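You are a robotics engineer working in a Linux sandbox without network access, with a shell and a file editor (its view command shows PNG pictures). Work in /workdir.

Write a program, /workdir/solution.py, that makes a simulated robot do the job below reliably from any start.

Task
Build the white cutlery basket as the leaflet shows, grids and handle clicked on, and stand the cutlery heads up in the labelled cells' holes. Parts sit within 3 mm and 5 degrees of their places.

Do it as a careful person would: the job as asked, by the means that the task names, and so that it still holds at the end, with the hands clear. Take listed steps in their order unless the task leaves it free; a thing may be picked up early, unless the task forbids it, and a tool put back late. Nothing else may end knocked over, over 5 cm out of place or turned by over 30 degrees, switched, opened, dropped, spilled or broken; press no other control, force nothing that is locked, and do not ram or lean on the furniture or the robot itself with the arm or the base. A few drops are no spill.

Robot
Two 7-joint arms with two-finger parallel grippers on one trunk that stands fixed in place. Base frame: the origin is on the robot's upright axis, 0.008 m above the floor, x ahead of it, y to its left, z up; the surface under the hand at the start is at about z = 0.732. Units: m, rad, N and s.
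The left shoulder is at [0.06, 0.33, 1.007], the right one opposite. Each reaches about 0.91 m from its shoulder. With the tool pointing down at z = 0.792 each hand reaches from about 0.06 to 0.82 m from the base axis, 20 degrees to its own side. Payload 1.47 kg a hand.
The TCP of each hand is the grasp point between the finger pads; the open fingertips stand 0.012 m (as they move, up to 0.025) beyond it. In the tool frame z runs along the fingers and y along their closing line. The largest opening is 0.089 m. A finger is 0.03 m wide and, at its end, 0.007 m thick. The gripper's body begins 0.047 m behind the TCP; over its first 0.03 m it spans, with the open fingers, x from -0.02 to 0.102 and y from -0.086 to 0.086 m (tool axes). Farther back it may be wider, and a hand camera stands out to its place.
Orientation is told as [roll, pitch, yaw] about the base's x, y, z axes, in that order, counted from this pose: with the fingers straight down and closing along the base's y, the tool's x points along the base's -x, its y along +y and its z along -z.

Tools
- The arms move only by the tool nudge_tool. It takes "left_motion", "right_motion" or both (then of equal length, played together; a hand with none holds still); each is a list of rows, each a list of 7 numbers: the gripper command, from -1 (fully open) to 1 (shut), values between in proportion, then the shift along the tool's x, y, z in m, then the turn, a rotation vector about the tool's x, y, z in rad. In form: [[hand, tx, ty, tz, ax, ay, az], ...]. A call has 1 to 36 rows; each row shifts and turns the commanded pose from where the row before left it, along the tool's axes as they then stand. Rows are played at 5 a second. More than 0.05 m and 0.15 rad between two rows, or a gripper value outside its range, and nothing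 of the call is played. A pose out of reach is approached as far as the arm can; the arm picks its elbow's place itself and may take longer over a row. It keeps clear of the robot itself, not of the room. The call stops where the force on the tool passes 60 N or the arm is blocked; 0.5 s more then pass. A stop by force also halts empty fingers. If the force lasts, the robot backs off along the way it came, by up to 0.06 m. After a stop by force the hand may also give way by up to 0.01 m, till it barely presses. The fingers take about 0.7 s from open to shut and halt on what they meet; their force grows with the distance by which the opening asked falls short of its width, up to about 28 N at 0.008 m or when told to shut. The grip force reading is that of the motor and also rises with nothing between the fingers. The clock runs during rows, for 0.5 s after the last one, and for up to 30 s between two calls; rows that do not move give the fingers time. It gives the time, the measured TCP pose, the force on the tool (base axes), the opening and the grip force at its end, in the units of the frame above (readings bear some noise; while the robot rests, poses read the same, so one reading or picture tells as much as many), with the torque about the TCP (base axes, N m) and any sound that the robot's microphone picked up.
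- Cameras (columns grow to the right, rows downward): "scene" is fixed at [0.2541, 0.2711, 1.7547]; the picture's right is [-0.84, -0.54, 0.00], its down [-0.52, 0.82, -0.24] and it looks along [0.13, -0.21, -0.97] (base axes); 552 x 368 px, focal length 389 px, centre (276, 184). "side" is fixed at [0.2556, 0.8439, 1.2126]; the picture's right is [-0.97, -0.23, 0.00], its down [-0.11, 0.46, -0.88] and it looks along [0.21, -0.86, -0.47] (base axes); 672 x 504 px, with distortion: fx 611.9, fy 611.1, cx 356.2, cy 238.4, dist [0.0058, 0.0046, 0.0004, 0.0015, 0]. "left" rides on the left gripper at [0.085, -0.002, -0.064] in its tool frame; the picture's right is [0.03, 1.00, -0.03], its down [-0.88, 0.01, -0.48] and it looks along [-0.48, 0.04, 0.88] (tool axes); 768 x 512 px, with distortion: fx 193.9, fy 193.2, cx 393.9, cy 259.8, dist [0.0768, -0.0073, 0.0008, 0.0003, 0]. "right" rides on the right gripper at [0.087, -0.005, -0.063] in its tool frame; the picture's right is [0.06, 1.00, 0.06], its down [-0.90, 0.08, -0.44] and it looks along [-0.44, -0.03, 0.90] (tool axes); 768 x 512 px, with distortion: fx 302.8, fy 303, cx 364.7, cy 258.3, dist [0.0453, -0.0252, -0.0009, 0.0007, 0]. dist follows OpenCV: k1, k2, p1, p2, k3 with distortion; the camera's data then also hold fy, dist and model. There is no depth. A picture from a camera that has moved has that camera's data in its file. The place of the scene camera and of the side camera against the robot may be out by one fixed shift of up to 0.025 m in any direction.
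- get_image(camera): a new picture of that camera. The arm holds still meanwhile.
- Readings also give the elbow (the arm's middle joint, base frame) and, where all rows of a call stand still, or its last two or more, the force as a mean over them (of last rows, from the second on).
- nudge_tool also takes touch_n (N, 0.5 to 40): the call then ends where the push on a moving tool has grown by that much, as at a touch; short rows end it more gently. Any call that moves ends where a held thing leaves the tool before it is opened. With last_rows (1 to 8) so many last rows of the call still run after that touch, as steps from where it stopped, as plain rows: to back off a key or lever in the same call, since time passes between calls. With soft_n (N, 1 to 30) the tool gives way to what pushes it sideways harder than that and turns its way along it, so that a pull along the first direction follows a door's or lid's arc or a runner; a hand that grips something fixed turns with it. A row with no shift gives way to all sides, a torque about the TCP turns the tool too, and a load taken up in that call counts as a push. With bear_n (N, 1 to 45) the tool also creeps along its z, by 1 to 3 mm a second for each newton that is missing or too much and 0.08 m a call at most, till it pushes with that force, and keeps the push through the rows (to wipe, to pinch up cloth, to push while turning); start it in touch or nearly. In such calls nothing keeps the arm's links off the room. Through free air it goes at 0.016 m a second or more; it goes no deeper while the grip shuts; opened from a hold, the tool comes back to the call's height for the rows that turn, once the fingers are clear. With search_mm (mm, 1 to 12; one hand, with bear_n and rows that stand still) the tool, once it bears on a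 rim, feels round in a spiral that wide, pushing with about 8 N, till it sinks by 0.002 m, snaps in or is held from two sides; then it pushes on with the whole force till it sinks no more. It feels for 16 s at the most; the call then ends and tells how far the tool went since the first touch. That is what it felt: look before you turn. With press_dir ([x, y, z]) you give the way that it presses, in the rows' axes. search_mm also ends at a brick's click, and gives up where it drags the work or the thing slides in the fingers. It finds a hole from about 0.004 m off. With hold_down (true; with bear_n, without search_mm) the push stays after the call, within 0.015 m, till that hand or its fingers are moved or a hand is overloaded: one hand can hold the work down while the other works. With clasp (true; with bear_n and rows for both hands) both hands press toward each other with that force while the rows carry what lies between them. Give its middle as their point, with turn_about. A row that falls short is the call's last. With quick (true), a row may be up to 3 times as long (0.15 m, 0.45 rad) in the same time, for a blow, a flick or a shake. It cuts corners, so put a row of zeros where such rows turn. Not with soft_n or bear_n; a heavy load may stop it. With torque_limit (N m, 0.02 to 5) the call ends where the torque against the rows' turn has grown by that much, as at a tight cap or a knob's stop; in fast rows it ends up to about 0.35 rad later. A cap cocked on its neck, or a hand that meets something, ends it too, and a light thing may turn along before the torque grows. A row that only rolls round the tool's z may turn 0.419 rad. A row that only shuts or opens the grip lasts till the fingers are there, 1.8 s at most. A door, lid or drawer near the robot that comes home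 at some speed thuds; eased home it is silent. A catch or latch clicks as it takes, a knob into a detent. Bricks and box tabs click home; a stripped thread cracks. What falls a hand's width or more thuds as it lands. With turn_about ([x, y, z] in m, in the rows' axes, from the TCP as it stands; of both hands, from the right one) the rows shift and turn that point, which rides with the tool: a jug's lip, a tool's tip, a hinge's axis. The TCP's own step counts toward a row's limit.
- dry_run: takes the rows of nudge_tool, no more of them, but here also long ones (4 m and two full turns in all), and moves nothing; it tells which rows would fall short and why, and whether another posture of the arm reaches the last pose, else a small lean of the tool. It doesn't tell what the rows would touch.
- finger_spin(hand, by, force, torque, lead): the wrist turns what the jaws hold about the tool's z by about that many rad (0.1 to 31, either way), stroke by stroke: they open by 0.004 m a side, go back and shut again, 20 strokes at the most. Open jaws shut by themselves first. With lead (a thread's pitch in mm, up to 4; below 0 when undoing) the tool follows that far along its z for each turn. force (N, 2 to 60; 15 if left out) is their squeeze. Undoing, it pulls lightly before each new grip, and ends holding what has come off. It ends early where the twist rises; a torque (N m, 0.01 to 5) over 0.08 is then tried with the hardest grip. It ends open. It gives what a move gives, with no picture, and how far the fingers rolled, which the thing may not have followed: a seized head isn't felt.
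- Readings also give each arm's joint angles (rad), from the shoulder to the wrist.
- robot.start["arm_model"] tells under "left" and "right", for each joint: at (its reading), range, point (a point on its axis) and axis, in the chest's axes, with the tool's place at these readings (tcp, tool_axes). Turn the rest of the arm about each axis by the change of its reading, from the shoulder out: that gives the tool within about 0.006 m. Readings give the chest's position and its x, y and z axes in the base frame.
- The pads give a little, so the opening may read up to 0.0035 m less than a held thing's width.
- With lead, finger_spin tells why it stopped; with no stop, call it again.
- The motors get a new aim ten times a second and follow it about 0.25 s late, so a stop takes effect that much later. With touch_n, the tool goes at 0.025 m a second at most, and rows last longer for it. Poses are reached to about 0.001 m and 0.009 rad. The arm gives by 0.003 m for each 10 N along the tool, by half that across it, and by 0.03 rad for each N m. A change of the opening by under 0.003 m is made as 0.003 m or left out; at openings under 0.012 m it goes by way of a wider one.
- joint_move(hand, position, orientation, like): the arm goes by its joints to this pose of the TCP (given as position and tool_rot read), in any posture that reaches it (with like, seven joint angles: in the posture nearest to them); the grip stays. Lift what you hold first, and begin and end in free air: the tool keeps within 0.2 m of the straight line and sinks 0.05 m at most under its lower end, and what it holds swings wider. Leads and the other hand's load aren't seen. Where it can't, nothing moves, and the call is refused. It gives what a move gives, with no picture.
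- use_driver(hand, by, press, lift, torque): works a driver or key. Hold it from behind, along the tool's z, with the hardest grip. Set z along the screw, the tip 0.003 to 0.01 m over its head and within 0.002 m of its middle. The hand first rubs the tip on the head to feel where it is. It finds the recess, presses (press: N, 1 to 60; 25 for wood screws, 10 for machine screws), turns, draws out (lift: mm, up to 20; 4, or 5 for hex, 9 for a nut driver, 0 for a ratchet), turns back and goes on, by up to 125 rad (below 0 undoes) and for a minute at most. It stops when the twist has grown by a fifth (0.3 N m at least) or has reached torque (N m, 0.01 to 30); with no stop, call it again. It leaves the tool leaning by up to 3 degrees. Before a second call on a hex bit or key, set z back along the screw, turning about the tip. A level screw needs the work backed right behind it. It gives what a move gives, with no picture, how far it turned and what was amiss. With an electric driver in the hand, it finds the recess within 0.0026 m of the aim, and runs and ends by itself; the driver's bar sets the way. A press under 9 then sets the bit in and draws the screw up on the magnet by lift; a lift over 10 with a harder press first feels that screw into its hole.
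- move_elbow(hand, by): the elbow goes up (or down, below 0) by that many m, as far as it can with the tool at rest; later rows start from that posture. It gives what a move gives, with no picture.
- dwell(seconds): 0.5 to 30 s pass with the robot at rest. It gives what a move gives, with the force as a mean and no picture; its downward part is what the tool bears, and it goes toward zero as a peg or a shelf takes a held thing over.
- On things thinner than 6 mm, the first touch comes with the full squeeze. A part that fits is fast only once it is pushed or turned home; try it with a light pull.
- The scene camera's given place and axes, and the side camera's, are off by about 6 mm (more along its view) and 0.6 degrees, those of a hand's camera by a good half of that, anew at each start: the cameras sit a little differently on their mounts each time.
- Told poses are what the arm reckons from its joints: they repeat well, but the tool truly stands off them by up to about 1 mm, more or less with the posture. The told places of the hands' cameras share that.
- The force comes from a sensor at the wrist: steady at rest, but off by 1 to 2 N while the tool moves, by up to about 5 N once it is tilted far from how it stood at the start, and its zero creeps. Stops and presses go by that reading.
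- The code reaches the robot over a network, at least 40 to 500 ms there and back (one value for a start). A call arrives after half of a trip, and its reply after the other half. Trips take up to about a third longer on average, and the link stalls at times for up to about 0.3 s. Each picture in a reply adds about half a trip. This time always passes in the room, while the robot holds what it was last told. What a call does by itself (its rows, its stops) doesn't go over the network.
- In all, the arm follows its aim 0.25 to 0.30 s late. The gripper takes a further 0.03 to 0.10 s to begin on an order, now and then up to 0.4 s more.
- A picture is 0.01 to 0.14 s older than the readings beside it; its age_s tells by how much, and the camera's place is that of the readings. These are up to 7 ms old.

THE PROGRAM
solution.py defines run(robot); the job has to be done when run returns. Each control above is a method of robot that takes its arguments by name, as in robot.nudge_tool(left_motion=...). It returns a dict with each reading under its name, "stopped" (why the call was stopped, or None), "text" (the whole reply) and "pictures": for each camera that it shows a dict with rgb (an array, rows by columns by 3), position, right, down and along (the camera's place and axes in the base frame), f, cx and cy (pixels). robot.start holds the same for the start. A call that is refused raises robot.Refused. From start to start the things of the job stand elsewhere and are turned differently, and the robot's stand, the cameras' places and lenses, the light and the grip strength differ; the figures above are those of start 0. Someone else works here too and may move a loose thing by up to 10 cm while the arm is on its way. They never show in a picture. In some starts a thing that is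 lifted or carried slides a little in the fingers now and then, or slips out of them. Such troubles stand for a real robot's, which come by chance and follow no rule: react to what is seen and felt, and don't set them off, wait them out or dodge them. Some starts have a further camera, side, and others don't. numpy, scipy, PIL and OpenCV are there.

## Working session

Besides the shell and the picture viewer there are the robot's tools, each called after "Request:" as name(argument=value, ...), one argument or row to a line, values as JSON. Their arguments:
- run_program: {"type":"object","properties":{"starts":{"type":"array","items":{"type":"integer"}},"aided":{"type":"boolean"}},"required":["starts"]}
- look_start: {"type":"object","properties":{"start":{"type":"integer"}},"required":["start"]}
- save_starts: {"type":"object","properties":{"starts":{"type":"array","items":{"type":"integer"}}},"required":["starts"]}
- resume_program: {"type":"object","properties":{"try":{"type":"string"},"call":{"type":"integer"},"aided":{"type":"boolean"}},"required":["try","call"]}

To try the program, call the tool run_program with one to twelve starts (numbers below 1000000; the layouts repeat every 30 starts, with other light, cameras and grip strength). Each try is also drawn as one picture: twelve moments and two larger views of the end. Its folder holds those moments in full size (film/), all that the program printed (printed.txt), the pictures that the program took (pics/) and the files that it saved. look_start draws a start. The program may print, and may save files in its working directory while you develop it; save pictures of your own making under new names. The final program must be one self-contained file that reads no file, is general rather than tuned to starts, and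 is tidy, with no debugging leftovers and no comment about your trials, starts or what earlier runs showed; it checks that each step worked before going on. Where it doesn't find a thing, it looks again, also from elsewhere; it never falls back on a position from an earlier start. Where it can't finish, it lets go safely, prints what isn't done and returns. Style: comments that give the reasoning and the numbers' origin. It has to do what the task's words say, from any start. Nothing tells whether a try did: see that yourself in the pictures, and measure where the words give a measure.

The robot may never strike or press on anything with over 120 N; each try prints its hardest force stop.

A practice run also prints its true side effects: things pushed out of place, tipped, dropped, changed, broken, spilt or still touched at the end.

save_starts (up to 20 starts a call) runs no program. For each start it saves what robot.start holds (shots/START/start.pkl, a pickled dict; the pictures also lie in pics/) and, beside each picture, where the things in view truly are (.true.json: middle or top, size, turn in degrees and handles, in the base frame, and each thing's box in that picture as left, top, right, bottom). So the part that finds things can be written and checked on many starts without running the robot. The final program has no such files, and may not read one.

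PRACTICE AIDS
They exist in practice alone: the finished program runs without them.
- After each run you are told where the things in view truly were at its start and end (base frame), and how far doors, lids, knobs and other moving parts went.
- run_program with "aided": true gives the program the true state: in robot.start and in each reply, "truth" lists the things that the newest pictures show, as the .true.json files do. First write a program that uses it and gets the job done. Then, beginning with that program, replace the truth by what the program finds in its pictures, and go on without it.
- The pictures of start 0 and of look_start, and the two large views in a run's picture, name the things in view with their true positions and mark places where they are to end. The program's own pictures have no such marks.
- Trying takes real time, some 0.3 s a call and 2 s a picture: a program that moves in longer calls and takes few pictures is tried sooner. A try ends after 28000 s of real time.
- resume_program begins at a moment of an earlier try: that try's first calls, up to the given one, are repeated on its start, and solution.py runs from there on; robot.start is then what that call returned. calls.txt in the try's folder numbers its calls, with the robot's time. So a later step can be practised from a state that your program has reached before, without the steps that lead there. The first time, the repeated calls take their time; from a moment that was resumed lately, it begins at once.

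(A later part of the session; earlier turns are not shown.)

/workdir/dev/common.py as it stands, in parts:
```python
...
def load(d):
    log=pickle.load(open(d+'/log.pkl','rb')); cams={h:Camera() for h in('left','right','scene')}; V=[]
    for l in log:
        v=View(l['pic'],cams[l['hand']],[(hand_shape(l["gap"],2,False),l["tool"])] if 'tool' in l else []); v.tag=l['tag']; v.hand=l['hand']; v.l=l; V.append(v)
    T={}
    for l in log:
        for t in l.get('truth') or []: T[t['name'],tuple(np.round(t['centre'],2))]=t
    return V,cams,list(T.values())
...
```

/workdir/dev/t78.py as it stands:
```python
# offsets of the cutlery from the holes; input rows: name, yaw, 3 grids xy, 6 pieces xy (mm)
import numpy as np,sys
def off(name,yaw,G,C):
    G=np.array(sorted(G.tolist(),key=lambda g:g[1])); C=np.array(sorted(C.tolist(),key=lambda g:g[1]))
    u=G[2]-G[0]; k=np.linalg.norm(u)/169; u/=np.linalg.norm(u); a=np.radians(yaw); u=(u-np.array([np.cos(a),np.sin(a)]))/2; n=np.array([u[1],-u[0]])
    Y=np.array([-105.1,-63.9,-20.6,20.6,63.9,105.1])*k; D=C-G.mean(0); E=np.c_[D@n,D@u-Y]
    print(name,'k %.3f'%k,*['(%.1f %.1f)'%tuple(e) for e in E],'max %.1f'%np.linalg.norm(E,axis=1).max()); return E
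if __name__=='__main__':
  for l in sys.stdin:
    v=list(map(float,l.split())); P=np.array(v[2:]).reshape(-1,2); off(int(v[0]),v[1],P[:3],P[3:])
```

Request:
run_program(
  starts=[1010,1015,1020,1021,1022,1023,1024,1025,1027,1029],
)

```text
start 1010: the program ran to its end; ended at 1311 s after 758 calls; force stops 0; side effects: none; picture: runs/057_start1010/film.png
truly, at the start (base frame, m): grey divider middle [0.599, 0.248, 0.798], turned -84.0 degrees; grey divider middle [0.604, 0.204, 0.798], turned -84.0 degrees; blue fork middle [0.63, -0.146, 0.776], turned -84.0 degrees; blue fork middle [0.642, -0.258, 0.776], turned -84.0 degrees; red spoon middle [0.644, -0.295, 0.776], turned -84.0 degrees; red spoon middle [0.632, -0.184, 0.776], turned -84.0 degrees; yellow teaspoon middle [0.621, -0.223, 0.776], turned -84.0 degrees; yellow teaspoon middle [0.633, -0.334, 0.776], turned -84.0 degrees; teal grid middle [0.445, 0.387, 0.768], turned 26.0 degrees; teal grid middle [0.469, 0.217, 0.768], turned 37.0 degrees; teal grid middle [0.605, 0.313, 0.768], turned -74.0 degrees; teal handle middle [0.691, 0.317, 0.809], turned -21.0 degrees; white cutlery basket middle [0.67, 0.032, 0.801], turned -84.0 degrees; cutlery basket board middle [0.624, 0.027, 0.764], turned -84.0 degrees
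truly, at the end (base frame, m): grey divider middle [0.668, -0.012, 0.802], turned -83.0 degrees; grey divider middle [0.658, 0.074, 0.802], turned -84.0 degrees; blue fork middle [0.657, 0.097, 0.858], turned -84.0 degrees; blue fork middle [0.652, 0.139, 0.858], turned -84.0 degrees; red spoon middle [0.666, 0.01, 0.856], turned -83.0 degrees; red spoon middle [0.661, 0.052, 0.856], turned -84.0 degrees; yellow teaspoon middle [0.676, -0.074, 0.84], turned -84.0 degrees; yellow teaspoon middle [0.671, -0.033, 0.84], turned -84.0 degrees; teal grid middle [0.663, 0.031, 0.845], turned -84.0 degrees; teal grid middle [0.653, 0.118, 0.845], turned 96.0 degrees; teal grid middle [0.673, -0.055, 0.845], turned 96.0 degrees; teal handle middle [0.697, 0.035, 0.858], turned -83.0 degrees
The basket is built and the cutlery stands in it.

start 1015: the program ran to its end; ended at 1338 s after 767 calls; force stops 0; side effects: none; picture: runs/057_start1015/film.png
truly, at the start (base frame, m): grey divider middle [0.692, 0.262, 0.792], turned -96.0 degrees; grey divider middle [0.688, 0.218, 0.792], turned -96.0 degrees; blue fork middle [0.635, -0.128, 0.771], turned -96.0 degrees; blue fork middle [0.623, -0.239, 0.771], turned -96.0 degrees; red spoon middle [0.617, -0.276, 0.771], turned -96.0 degrees; red spoon middle [0.629, -0.165, 0.771], turned -96.0 degrees; yellow teaspoon middle [0.61, -0.2, 0.771], turned -96.0 degrees; yellow teaspoon middle [0.598, -0.311, 0.771], turned -96.0 degrees; teal grid middle [0.615, 0.379, 0.762], turned 60.0 degrees; teal grid middle [0.541, 0.256, 0.762], turned 141.0 degrees; teal grid middle [0.729, 0.331, 0.762], turned -102.0 degrees; teal handle middle [0.781, 0.301, 0.804], turned 73.0 degrees
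truly, at the end (base frame, m): grey divider middle [0.702, -0.006, 0.796], turned -96.0 degrees; grey divider middle [0.712, 0.079, 0.796], turned -96.0 degrees; blue fork middle [0.72, 0.145, 0.852], turned -96.0 degrees; blue fork middle [0.715, 0.102, 0.852], turned -96.0 degrees; red spoon middle [0.71, 0.057, 0.85], turned -97.0 degrees; red spoon middle [0.705, 0.017, 0.85], turned -96.0 degrees; yellow teaspoon middle [0.699, -0.029, 0.835], turned -96.0 degrees; yellow teaspoon middle [0.695, -0.069, 0.835], turned -96.0 degrees; teal grid middle [0.717, 0.123, 0.84], turned -96.0 degrees; teal grid middle [0.707, 0.037, 0.84], turned 84.0 degrees; teal grid middle [0.697, -0.05, 0.84], turned 83.0 degrees; teal handle middle [0.74, 0.033, 0.852], turned 84.0 degrees
The basket is built and the cutlery stands in it.

start 1020: the program ran to its end; ended at 1277 s after 840 calls; force stops 0; side effects: none; picture: runs/057_start1020/film.png
truly, at the start (base frame, m): grey divider middle [0.427, 0.234, 0.781], turned -92.0 degrees; grey divider middle [0.425, 0.191, 0.781], turned -92.0 degrees; blue fork middle [0.399, -0.142, 0.76], turned -92.0 degrees; blue fork middle [0.395, -0.249, 0.76], turned -92.0 degrees; red spoon middle [0.391, -0.285, 0.76], turned -92.0 degrees; red spoon middle [0.396, -0.178, 0.76], turned -92.0 degrees; yellow teaspoon middle [0.38, -0.213, 0.76], turned -92.0 degrees; yellow teaspoon middle [0.375, -0.32, 0.76], turned -92.0 degrees; teal grid middle [0.298, 0.372, 0.752], turned 137.0 degrees; teal grid middle [0.334, 0.148, 0.752], turned 74.0 degrees; teal grid middle [0.467, 0.33, 0.752], turned 8.0 degrees; teal handle middle [0.543, 0.259, 0.792], turned 50.0 degrees; white cutlery basket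 middle [0.463, 0.02, 0.783], turned -92.0 degrees; cutlery basket board middle [0.418, 0.021, 0.748], turned -92.0 degrees; basket leaflet middle [0.744, 0.058, 0.865], turned -105.0 degrees
truly, at the end (base frame, m): grey divider middle [0.458, 0.061, 0.785], turned -92.0 degrees; grey divider middle [0.454, -0.022, 0.785], turned -92.0 degrees; blue fork middle [0.461, 0.122, 0.838], turned -92.0 degrees; blue fork middle [0.459, 0.083, 0.838], turned -92.0 degrees; red spoon middle [0.455, 0.001, 0.836], turned -92.0 degrees; red spoon middle [0.457, 0.04, 0.836], turned -92.0 degrees; yellow teaspoon middle [0.453, -0.042, 0.821], turned -92.0 degrees; yellow teaspoon middle [0.451, -0.082, 0.821], turned -92.0 degrees; teal grid middle [0.453, -0.063, 0.826], turned -92.0 degrees; teal grid middle [0.46, 0.103, 0.826], turned 88.0 degrees; teal grid middle [0.456, 0.02, 0.826], turned 88.0 degrees; teal handle middle [0.488, 0.018, 0.838], turned 88.0 degrees; white cutlery basket middle [0.463, 0.019, 0.783], turned -92.0 degrees; cutlery basket board middle [0.418, 0.021, 0.748], turned -92.0 degrees
Trying again: the divider left the left hand.
The basket is built and the cutlery stands in it.

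start 1021: the program ran to its end; ended at 1589 s after 870 calls; force stops 0; side effects: none; picture: runs/057_start1021/film.png
truly, at the start (base frame, m): grey divider middle [0.627, 0.204, 0.792], turned -83.0 degrees; grey divider middle [0.632, 0.163, 0.792], turned -83.0 degrees; blue fork middle [0.662, -0.167, 0.771], turned -83.0 degrees; blue fork middle [0.676, -0.272, 0.771], turned -83.0 degrees; red spoon middle [0.679, -0.308, 0.771], turned -83.0 degrees; red spoon middle [0.665, -0.203, 0.771], turned -83.0 degrees; yellow teaspoon middle [0.655, -0.24, 0.771], turned -83.0 degrees; yellow teaspoon middle [0.669, -0.345, 0.771], turned -83.0 degrees; teal grid middle [0.512, 0.038, 0.763], turned 85.0 degrees; teal grid middle [0.468, 0.248, 0.762], turned -173.0 degrees; teal grid middle [0.606, 0.28, 0.763], turned -169.0 degrees; teal handle middle [0.717, 0.25, 0.802], turned 149.0 degrees; white cutlery basket middle [0.698, 0.001, 0.794], turned -83.0 degrees; cutlery basket board middle [0.654, -0.004, 0.759], turned -83.0 degrees
truly, at the end (base frame, m): grey divider middle [0.696, -0.04, 0.795], turned -83.0 degrees; grey divider middle [0.685, 0.041, 0.795], turned -83.0 degrees; blue fork middle [0.679, 0.101, 0.848], turned -82.0 degrees; blue fork middle [0.684, 0.062, 0.848], turned -83.0 degrees; red spoon middle [0.693, -0.019, 0.846], turned -82.0 degrees; red spoon middle [0.687, 0.021, 0.846], turned -82.0 degrees; yellow teaspoon middle [0.703, -0.099, 0.832], turned -83.0 degrees; yellow teaspoon middle [0.699, -0.063, 0.832], turned -83.0 degrees; teal grid middle [0.691, 0.001, 0.837], turned -83.0 degrees; teal grid middle [0.701, -0.081, 0.837], turned -83.0 degrees; teal grid middle [0.68, 0.082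, 0.837], turned 97.0 degrees; teal handle middle [0.722, 0.005, 0.848], turned 97.0 degrees
Trying again: the divider left the left hand.
The basket is built and the cutlery stands in it.

start 1022: the program ran to its end; ended at 1285 s after 775 calls; force stops 0; side effects: none; picture: runs/057_start1022/film.png
truly, at the start (base frame, m): grey divider middle [0.395, 0.279, 0.78], turned -89.0 degrees; grey divider middle [0.396, 0.236, 0.78], turned -89.0 degrees; blue fork middle [0.39, -0.101, 0.759], turned -89.0 degrees; blue fork middle [0.392, -0.21, 0.759], turned -89.0 degrees; red spoon middle [0.39, -0.246, 0.759], turned -89.0 degrees; red spoon middle [0.388, -0.138, 0.759], turned -89.0 degrees; yellow teaspoon middle [0.374, -0.174, 0.759], turned -89.0 degrees; yellow teaspoon middle [0.376, -0.282, 0.759], turned -89.0 degrees; teal grid middle [0.312, 0.299, 0.75], turned 117.0 degrees; teal grid middle [0.299, 0.193, 0.75], turned 96.0 degrees; teal grid middle [0.418, 0.34, 0.75], turned -75.0 degrees; teal handle middle [0.503, 0.315, 0.791], turned 112.0 degrees; white cutlery basket middle [0.444, 0.066, 0.782], turned -89.0 degrees; cutlery basket board middle [0.399, 0.065, 0.747], turned -89.0 degrees; basket leaflet middle [0.71, 0.101, 0.863], turned -95.0 degrees
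truly, at the end (base frame, m): grey divider middle [0.437, 0.108, 0.784], turned 91.0 degrees; grey divider middle [0.438, 0.024, 0.784], turned -89.0 degrees; blue fork middle [0.437, 0.13, 0.837], turned -89.0 degrees; blue fork middle [0.436, 0.17, 0.837], turned -89.0 degrees; red spoon middle [0.437, 0.086, 0.835], turned -89.0 degrees; red spoon middle [0.438, 0.045, 0.835], turned -89.0 degrees; yellow teaspoon middle [0.438, -0.039, 0.821], turned -90.0 degrees; yellow teaspoon middle [0.439, 0.002, 0.821], turned -89.0 degrees; teal grid middle [0.438, 0.066, 0.825], turned 91.0 degrees; teal grid middle [0.436, 0.15, 0.825], turned -89.0 degrees; teal grid middle [0.439, -0.019, 0.825], turned 91.0 degrees; teal handle middle [0.47, 0.066, 0.837], turned 91.0 degrees; white cutlery basket middle [0.445, 0.066, 0.782], turned -89.0 degrees
The basket is built and the cutlery stands in it.

start 1023: the program ran to its end; ended at 1524 s after 818 calls; force stops 0; side effects: none; picture: runs/057_start1023/film.png
truly, at the start (base frame, m): grey divider middle [0.416, 0.282, 0.781], turned -85.0 degrees; grey divider middle [0.42, 0.239, 0.781], turned -85.0 degrees; blue fork middle [0.435, -0.111, 0.759], turned -85.0 degrees; blue fork middle [0.444, -0.222, 0.759], turned -85.0 degrees; red spoon middle [0.445, -0.26, 0.759], turned -85.0 degrees; red spoon middle [0.436, -0.148, 0.759], turned -85.0 degrees; yellow teaspoon middle [0.424, -0.186, 0.759], turned -85.0 degrees; yellow teaspoon middle [0.447, -0.299, 0.759], turned -86.0 degrees; teal grid middle [0.318, 0.407, 0.751], turned -84.0 degrees; teal grid middle [0.305, -0.006, 0.751], turned 128.0 degrees; teal grid middle [0.415, 0.42, 0.751], turned 39.0 degrees;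 teal handle middle [0.52, 0.358, 0.793], turned -176.0 degrees; white cutlery basket middle [0.481, 0.066, 0.784], turned -85.0 degrees; cutlery basket board middle [0.434, 0.062, 0.747], turned -85.0 degrees; basket leaflet middle [0.744, 0.015, 0.863], turned -83.0 degrees
truly, at the end (base frame, m): grey divider middle [0.478, 0.021, 0.785], turned -85.0 degrees; grey divider middle [0.471, 0.108, 0.785], turned -85.0 degrees; blue fork middle [0.469, 0.13, 0.841], turned -85.0 degrees; blue fork middle [0.465, 0.173, 0.841], turned -85.0 degrees; red spoon middle [0.477, 0.044, 0.839], turned -85.0 degrees; red spoon middle [0.471, 0.086, 0.839], turned -85.0 degrees; yellow teaspoon middle [0.48, 0.0, 0.824], turned -85.0 degrees; yellow teaspoon middle [0.483, -0.043, 0.824], turned -85.0 degrees; teal grid middle [0.474, 0.065, 0.829], turned -85.0 degrees; teal grid middle [0.481, -0.022, 0.829], turned -85.0 degrees; teal grid middle [0.467, 0.151, 0.829], turned 95.0 degrees; teal handle middle [0.507, 0.067, 0.841], turned 95.0 degrees; white cutlery basket middle [0.481, 0.065, 0.784], turned -85.0 degrees
Trying again: the grid left the right hand.
The basket is built and the cutlery stands in it.

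start 1024: the program ran to its end; ended at 1537 s after 767 calls; force stops 0; side effects: none; picture: runs/057_start1024/film.png
truly, at the start (base frame, m): grey divider middle [0.624, 0.245, 0.786], turned -79.0 degrees; grey divider middle [0.632, 0.203, 0.786], turned -79.0 degrees; blue fork middle [0.685, -0.133, 0.765], turned -79.0 degrees; blue fork middle [0.706, -0.24, 0.765], turned -79.0 degrees; red spoon middle [0.711, -0.276, 0.765], turned -79.0 degrees; red spoon middle [0.69, -0.169, 0.765], turned -79.0 degrees; yellow teaspoon middle [0.683, -0.208, 0.765], turned -79.0 degrees; yellow teaspoon middle [0.704, -0.315, 0.765], turned -79.0 degrees; teal grid middle [0.531, 0.24, 0.757], turned 124.0 degrees; teal grid middle [0.517, 0.03, 0.757], turned 67.0 degrees; teal grid middle [0.622, 0.346, 0.757], turned -73.0 degrees; teal handle middle [0.69, 0.311, 0.797], turned -69.0 degrees; white cutlery basket middle [0.71, 0.042, 0.789], turned -79.0 degrees; cutlery basket board middle [0.666, 0.033, 0.753], turned -79.0 degrees
truly, at the end (base frame, m): grey divider middle [0.711, -0.001, 0.79], turned -79.0 degrees; grey divider middle [0.695, 0.082, 0.79], turned -79.0 degrees; blue fork middle [0.685, 0.144, 0.844], turned -79.0 degrees; blue fork middle [0.692, 0.103, 0.844], turned -79.0 degrees; red spoon middle [0.707, 0.02, 0.842], turned -79.0 degrees; red spoon middle [0.699, 0.061, 0.842], turned -79.0 degrees; yellow teaspoon middle [0.723, -0.061, 0.827], turned -79.0 degrees; yellow teaspoon middle [0.716, -0.023, 0.827], turned -79.0 degrees; teal grid middle [0.72, -0.043, 0.832], turned 101.0 degrees; teal grid middle [0.687, 0.123, 0.832], turned -79.0 degrees; teal grid middle [0.704, 0.04, 0.832],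 turned -79.0 degrees; teal handle middle [0.736, 0.047, 0.844], turned -79.0 degrees
The basket is built and the cutlery stands in it.

start 1025: the program ran to its end; ended at 1633 s after 826 calls; force stops 0; side effects: none; picture: runs/057_start1025/film.png
truly, at the start (base frame, m): grey divider middle [0.675, 0.257, 0.788], turned -97.0 degrees; grey divider middle [0.669, 0.214, 0.788], turned -97.0 degrees; blue fork middle [0.615, -0.131, 0.766], turned -97.0 degrees; blue fork middle [0.602, -0.242, 0.766], turned -97.0 degrees; red spoon middle [0.595, -0.278, 0.766], turned -97.0 degrees; red spoon middle [0.609, -0.167, 0.766], turned -97.0 degrees; yellow teaspoon middle [0.589, -0.203, 0.766], turned -97.0 degrees; yellow teaspoon middle [0.576, -0.313, 0.766], turned -97.0 degrees; teal grid middle [0.576, 0.345, 0.757], turned 43.0 degrees; teal grid middle [0.515, 0.215, 0.757], turned -95.0 degrees; teal grid middle [0.722, 0.39, 0.757], turned 157.0 degrees; teal handle middle [0.764, 0.31, 0.799], turned 160.0 degrees; white cutlery basket middle [0.695, 0.032, 0.79], turned -97.0 degrees; cutlery basket board middle [0.648, 0.038, 0.753], turned -97.0 degrees
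truly, at the end (base frame, m): grey divider middle [0.693, 0.075, 0.792], turned -97.0 degrees; grey divider middle [0.683, -0.01, 0.792], turned 83.0 degrees; blue fork middle [0.702, 0.14, 0.847], turned -97.0 degrees; blue fork middle [0.697, 0.099, 0.847], turned -97.0 degrees; red spoon middle [0.684, 0.013, 0.845], turned -97.0 degrees; red spoon middle [0.69, 0.053, 0.845], turned -97.0 degrees; yellow teaspoon middle [0.674, -0.074, 0.83], turned -97.0 degrees; yellow teaspoon middle [0.679, -0.031, 0.83], turned -97.0 degrees; teal grid middle [0.688, 0.033, 0.835], turned -97.0 degrees; teal grid middle [0.678, -0.053, 0.835], turned -97.0 degrees; teal grid middle [0.698, 0.119, 0.835], turned 83.0 degrees; teal handle middle [0.721, 0.029, 0.847], turned 84.0 degrees
The basket is built and the cutlery stands in it.

start 1027: the program ran to its end; ended at 1213 s after 788 calls; force stops 0; side effects: none; picture: runs/057_start1027/film.png
truly, at the start (base frame, m): grey divider middle [0.529, 0.218, 0.794], turned -96.0 degrees; grey divider middle [0.523, 0.188, 0.794], turned -94.0 degrees; blue fork middle [0.485, -0.139, 0.773], turned -94.0 degrees; blue fork middle [0.477, -0.244, 0.773], turned -94.0 degrees; red spoon middle [0.473, -0.279, 0.773], turned -94.0 degrees; red spoon middle [0.481, -0.174, 0.773], turned -94.0 degrees; yellow teaspoon middle [0.464, -0.208, 0.773], turned -94.0 degrees; yellow teaspoon middle [0.468, -0.315, 0.773], turned -96.0 degrees; teal grid middle [0.422, 0.407, 0.762], turned 103.0 degrees; teal grid middle [0.413, 0.253, 0.765], turned 106.0 degrees; teal grid middle [0.552, 0.316, 0.765], turned 66.0 degrees; teal handle middle [0.622, 0.27, 0.805], turned -134.0 degrees; white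 cutlery basket middle [0.554, 0.018, 0.796], turned -94.0 degrees; cutlery basket board middle [0.51, 0.022, 0.762], turned -94.0 degrees
truly, at the end (base frame, m): grey divider middle [0.544, -0.023, 0.798], turned -94.0 degrees; grey divider middle [0.55, 0.059, 0.798], turned -94.0 degrees; blue fork middle [0.556, 0.12, 0.85], turned -94.0 degrees; blue fork middle [0.553, 0.08, 0.85], turned -94.0 degrees; red spoon middle [0.546, 0.001, 0.848], turned -94.0 degrees; red spoon middle [0.55, 0.038, 0.848], turned -94.0 degrees; yellow teaspoon middle [0.543, -0.045, 0.834], turned -94.0 degrees; yellow teaspoon middle [0.539, -0.082, 0.834], turned -94.0 degrees; teal grid middle [0.547, 0.018, 0.838], turned 85.0 degrees; teal grid middle [0.554, 0.1, 0.838], turned 86.0 degrees; teal grid middle [0.541, -0.063, 0.838], turned 86.0 degrees; teal handle middle [0.579, 0.016, 0.85], turned -94.0 degrees; white cutlery basket middle [0.554, 0.018, 0.796], turned -94.0 degrees; cutlery basket board middle [0.51, 0.022, 0.762], turned -94.0 degrees
The basket is built and the cutlery stands in it.

start 1029: the program ran to its end; ended at 1397 s after 850 calls; force stops 0; side effects: none; picture: runs/057_start1029/film.png
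truly, at the start (base frame, m): grey divider middle [0.458, 0.247, 0.794], turned -79.0 degrees; grey divider middle [0.467, 0.203, 0.794], turned -79.0 degrees; blue fork middle [0.522, -0.145, 0.772], turned -79.0 degrees; blue fork middle [0.544, -0.256, 0.772], turned -79.0 degrees; red spoon middle [0.549, -0.293, 0.772], turned -79.0 degrees; red spoon middle [0.527, -0.182, 0.772], turned -79.0 degrees; yellow teaspoon middle [0.52, -0.222, 0.772], turned -79.0 degrees; yellow teaspoon middle [0.534, -0.335, 0.772], turned -79.0 degrees; teal grid middle [0.313, 0.387, 0.762], turned 167.0 degrees; teal grid middle [0.361, 0.042, 0.763], turned 107.0 degrees; teal grid middle [0.465, 0.399, 0.763], turned 152.0 degrees; teal handle middle [0.544, 0.339, 0.805], turned -120.0 degrees; white cutlery basket middle [0.548, 0.036, 0.796], turned -79.0 degrees; cutlery basket board middle [0.502, 0.027, 0.759], turned -79.0 degrees
truly, at the end (base frame, m): grey divider middle [0.55, -0.008, 0.798], turned -79.0 degrees; grey divider middle [0.532, 0.078, 0.798], turned 102.0 degrees; blue fork middle [0.521, 0.141, 0.853], turned -79.0 degrees; blue fork middle [0.53, 0.099, 0.853], turned -79.0 degrees; red spoon middle [0.545, 0.014, 0.851], turned -79.0 degrees; red spoon middle [0.539, 0.057, 0.851], turned -79.0 degrees; yellow teaspoon middle [0.562, -0.073, 0.836], turned -79.0 degrees; yellow teaspoon middle [0.554, -0.031, 0.836], turned -79.0 degrees; teal grid middle [0.558, -0.051, 0.841], turned -79.0 degrees; teal grid middle [0.541, 0.035, 0.841], turned -79.0 degrees; teal grid middle [0.524, 0.121, 0.841], turned -79.0 degrees; teal handle middle [0.575, 0.041, 0.854], turned -79.0 degrees; white cutlery basket middle [0.549, 0.036, 0.796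], turned -79.0 degrees; cutlery basket board middle [0.502, 0.027, 0.759], turned -79.0 degrees
The basket is built and the cutlery stands in it.
```

```bash
cd /workdir; python3 dev/t78.py <<'E'
1010 -83.6 663 31 653 118 673 -55 657 97 652 139 666 10 661 52 676 -74 671 -33
1015 -96.3 717 123 707 37 697 -50 720 145 715 102 710 57 705 17 699 -29 695 -69
1020 -92 453 -63 460 103 456 20 461 122 459 83 455 1 457 40 453 -42 451 -82
1021 -82.7 691 1 701 -81 680 82 679 101 684 62 693 -19 687 21 703 -99 699 -63
1022 -89 438 66 436 150 439 -19 437 130 436 170 437 86 438 45 438 -39 439 2
1023 -85 474 65 481 -22 467 151 469 130 465 173 477 44 471 86 480 0 483 -43
1024 -79 720 -43 687 123 704 40 685 144 692 103 707 20 699 61 723 -61 716 -23
1025 -96.8 688 33 678 -53 698 119 702 140 697 99 684 13 690 53 674 -74 679 -31
1027 -94.3 547 18 554 100 541 -63 556 120 553 80 546 1 550 38 543 -45 539 -82
1029 -79 558 -51 541 35 524 121 521 141 530 99 545 14 539 57 562 -73 554 -31
E
python3 - <<'E'
import glob,cv2,numpy as np
ims=[]
for d in sorted(glob.glob('runs/057_*')):
    f=sorted(glob.glob(d+'/pics/*_right.png'),key=lambda p:int(p.split('/')[-1].split('_')[0]))[-1]
    im=cv2.imread(f)[40:340,190:550]; im=im.copy(); cv2.putText(im,d[-4:],(5,20),0,0.7,(0,0,255),2); ims.append(cv2.resize(im,(330,275)))
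cv2.imwrite('/tmp/ends.png',np.vstack([np.hstack(ims[:5]),np.hstack(ims[5:])]))
E
```

```text
1010 k 1.030 (1.0 2.2) (0.7 1.0) (0.6 -0.3) (0.4 -0.5) (1.5 0.1) (1.3 -0.1) max 2.4
1015 k 1.030 (-0.1 2.0) (-0.6 -0.3) (0.2 1.5) (0.7 -0.7) (0.6 -0.0) (0.8 0.8) max 2.0
1020 k 0.983 (-1.4 1.2) (-0.9 0.7) (-0.6 1.2) (-0.1 -0.2) (0.2 0.2) (0.7 -1.2) max 1.8
1021 k 0.972 (-0.5 1.8) (0.2 -2.1) (-0.2 0.2) (-1.0 0.6) (1.2 -0.5) (1.2 -1.2) max 2.1
1022 k 1.000 (-1.5 0.5) (0.2 0.2) (-0.0 -0.1) (-0.3 -0.3) (0.5 0.4) (0.2 -0.8) max 1.6
1023 k 1.027 (-0.1 -0.1) (0.6 0.7) (1.3 0.3) (-1.2 0.4) (0.5 -0.1) (0.1 0.8) max 1.3
1024 k 1.001 (-0.5 2.4) (-0.1 -0.2) (-0.6 0.4) (-0.5 0.9) (0.7 0.1) (1.7 0.4) max 2.5
1025 k 1.025 (-1.4 -0.2) (-1.5 0.9) (-1.6 0.8) (-0.4 -1.0) (1.2 1.1) (1.4 0.2) max 1.8
1027 k 0.968 (-0.6 1.0) (0.6 -1.7) (0.0 2.5) (1.1 -0.1) (0.9 0.1) (0.8 0.3) max 2.5
1029 k 1.037 (-0.2 -1.0) (0.1 -1.0) (-0.1 -0.0) (2.3 0.6) (1.5 -1.4) (0.8 -1.2) max 2.3
```

View /tmp/ends.png

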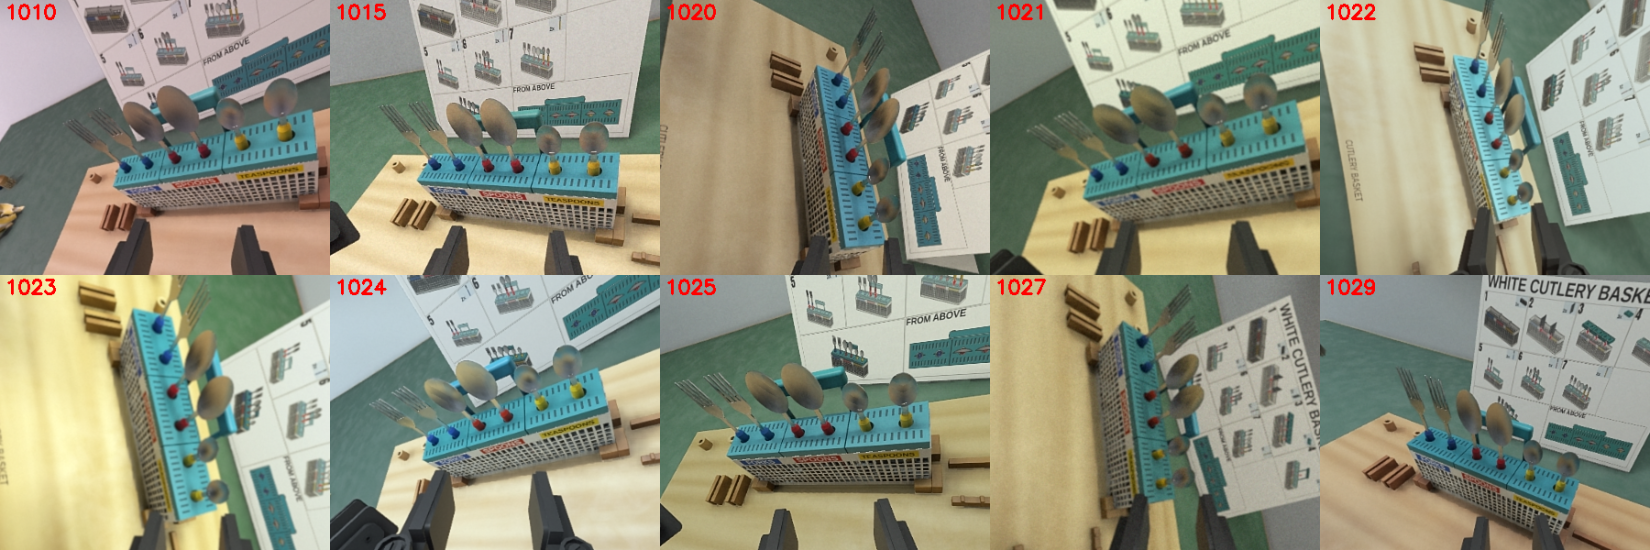

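Request:
save_starts(
  starts=[2019,2049,2079,2109,2139,2169],
)

```text
shots/2019: start.pkl, pics/000_scene.true.json, pics/000_right.true.json, pics/000_left.true.json, pics/000_side.true.json
shots/2049: start.pkl, pics/000_scene.true.json, pics/000_right.true.json, pics/000_left.true.json, pics/000_side.true.json
shots/2079: start.pkl, pics/000_scene.true.json, pics/000_right.true.json, pics/000_left.true.json, pics/000_side.true.json
shots/2109: start.pkl, pics/000_scene.true.json, pics/000_right.true.json, pics/000_left.true.json, pics/000_side.true.json
shots/2139: start.pkl, pics/000_scene.true.json, pics/000_right.true.json, pics/000_left.true.json, pics/000_side.true.json
shots/2169: start.pkl, pics/000_scene.true.json, pics/000_right.true.json, pics/000_left.true.json, pics/000_side.true.json
```

```bash
cd /workdir && python3 - <<'E'
import json,glob
for s in (9,39,69,2019,2049,2079,2109,2139,2169):
    c=None
    for f in glob.glob('shots/%d/pics/*.true.json'%s):
        j=json.load(open(f)); ts=j if isinstance(j,list) else next(v for v in j.values() if isinstance(v,list))
        for t in ts:
            if t['name']=='white cutlery basket': c=t['centre']
    print(s,c)
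E
grep -h calib runs/*_start309/trace.txt runs/*_start339/trace.txt runs/03*_start9/trace.txt | cut -c1-80; ls -d runs/*_start309 runs/*_start339
```

```text
9 None
39 [0.548, 0.036, 0.796]
69 [0.744, 0.075, 0.796]
2019 [0.548, 0.036, 0.796]
2049 [0.548, 0.036, 0.796]
2079 [0.548, 0.036, 0.796]
2109 None
2139 [0.548, 0.036, 0.796]
2169 [0.548, 0.037, 0.796]
62 113s calib 8 10 [736.63  73.83 753.58] k 1.0364 0.97 cpu 11.1
113 126s calib 8 10 [736.63  73.46 753.81] k 1.0361 0.98 cpu 9.37
63 89s calib 8 10 [736.65  74.96 754.4 ] k 1.0353 0.98 cpu 9.07
63 92s calib 8 10 [736.74  74.97 754.36] k 1.0352 0.98 cpu 10.89
runs/038_start309
runs/040_start309
runs/041_start309
runs/048_start339
```

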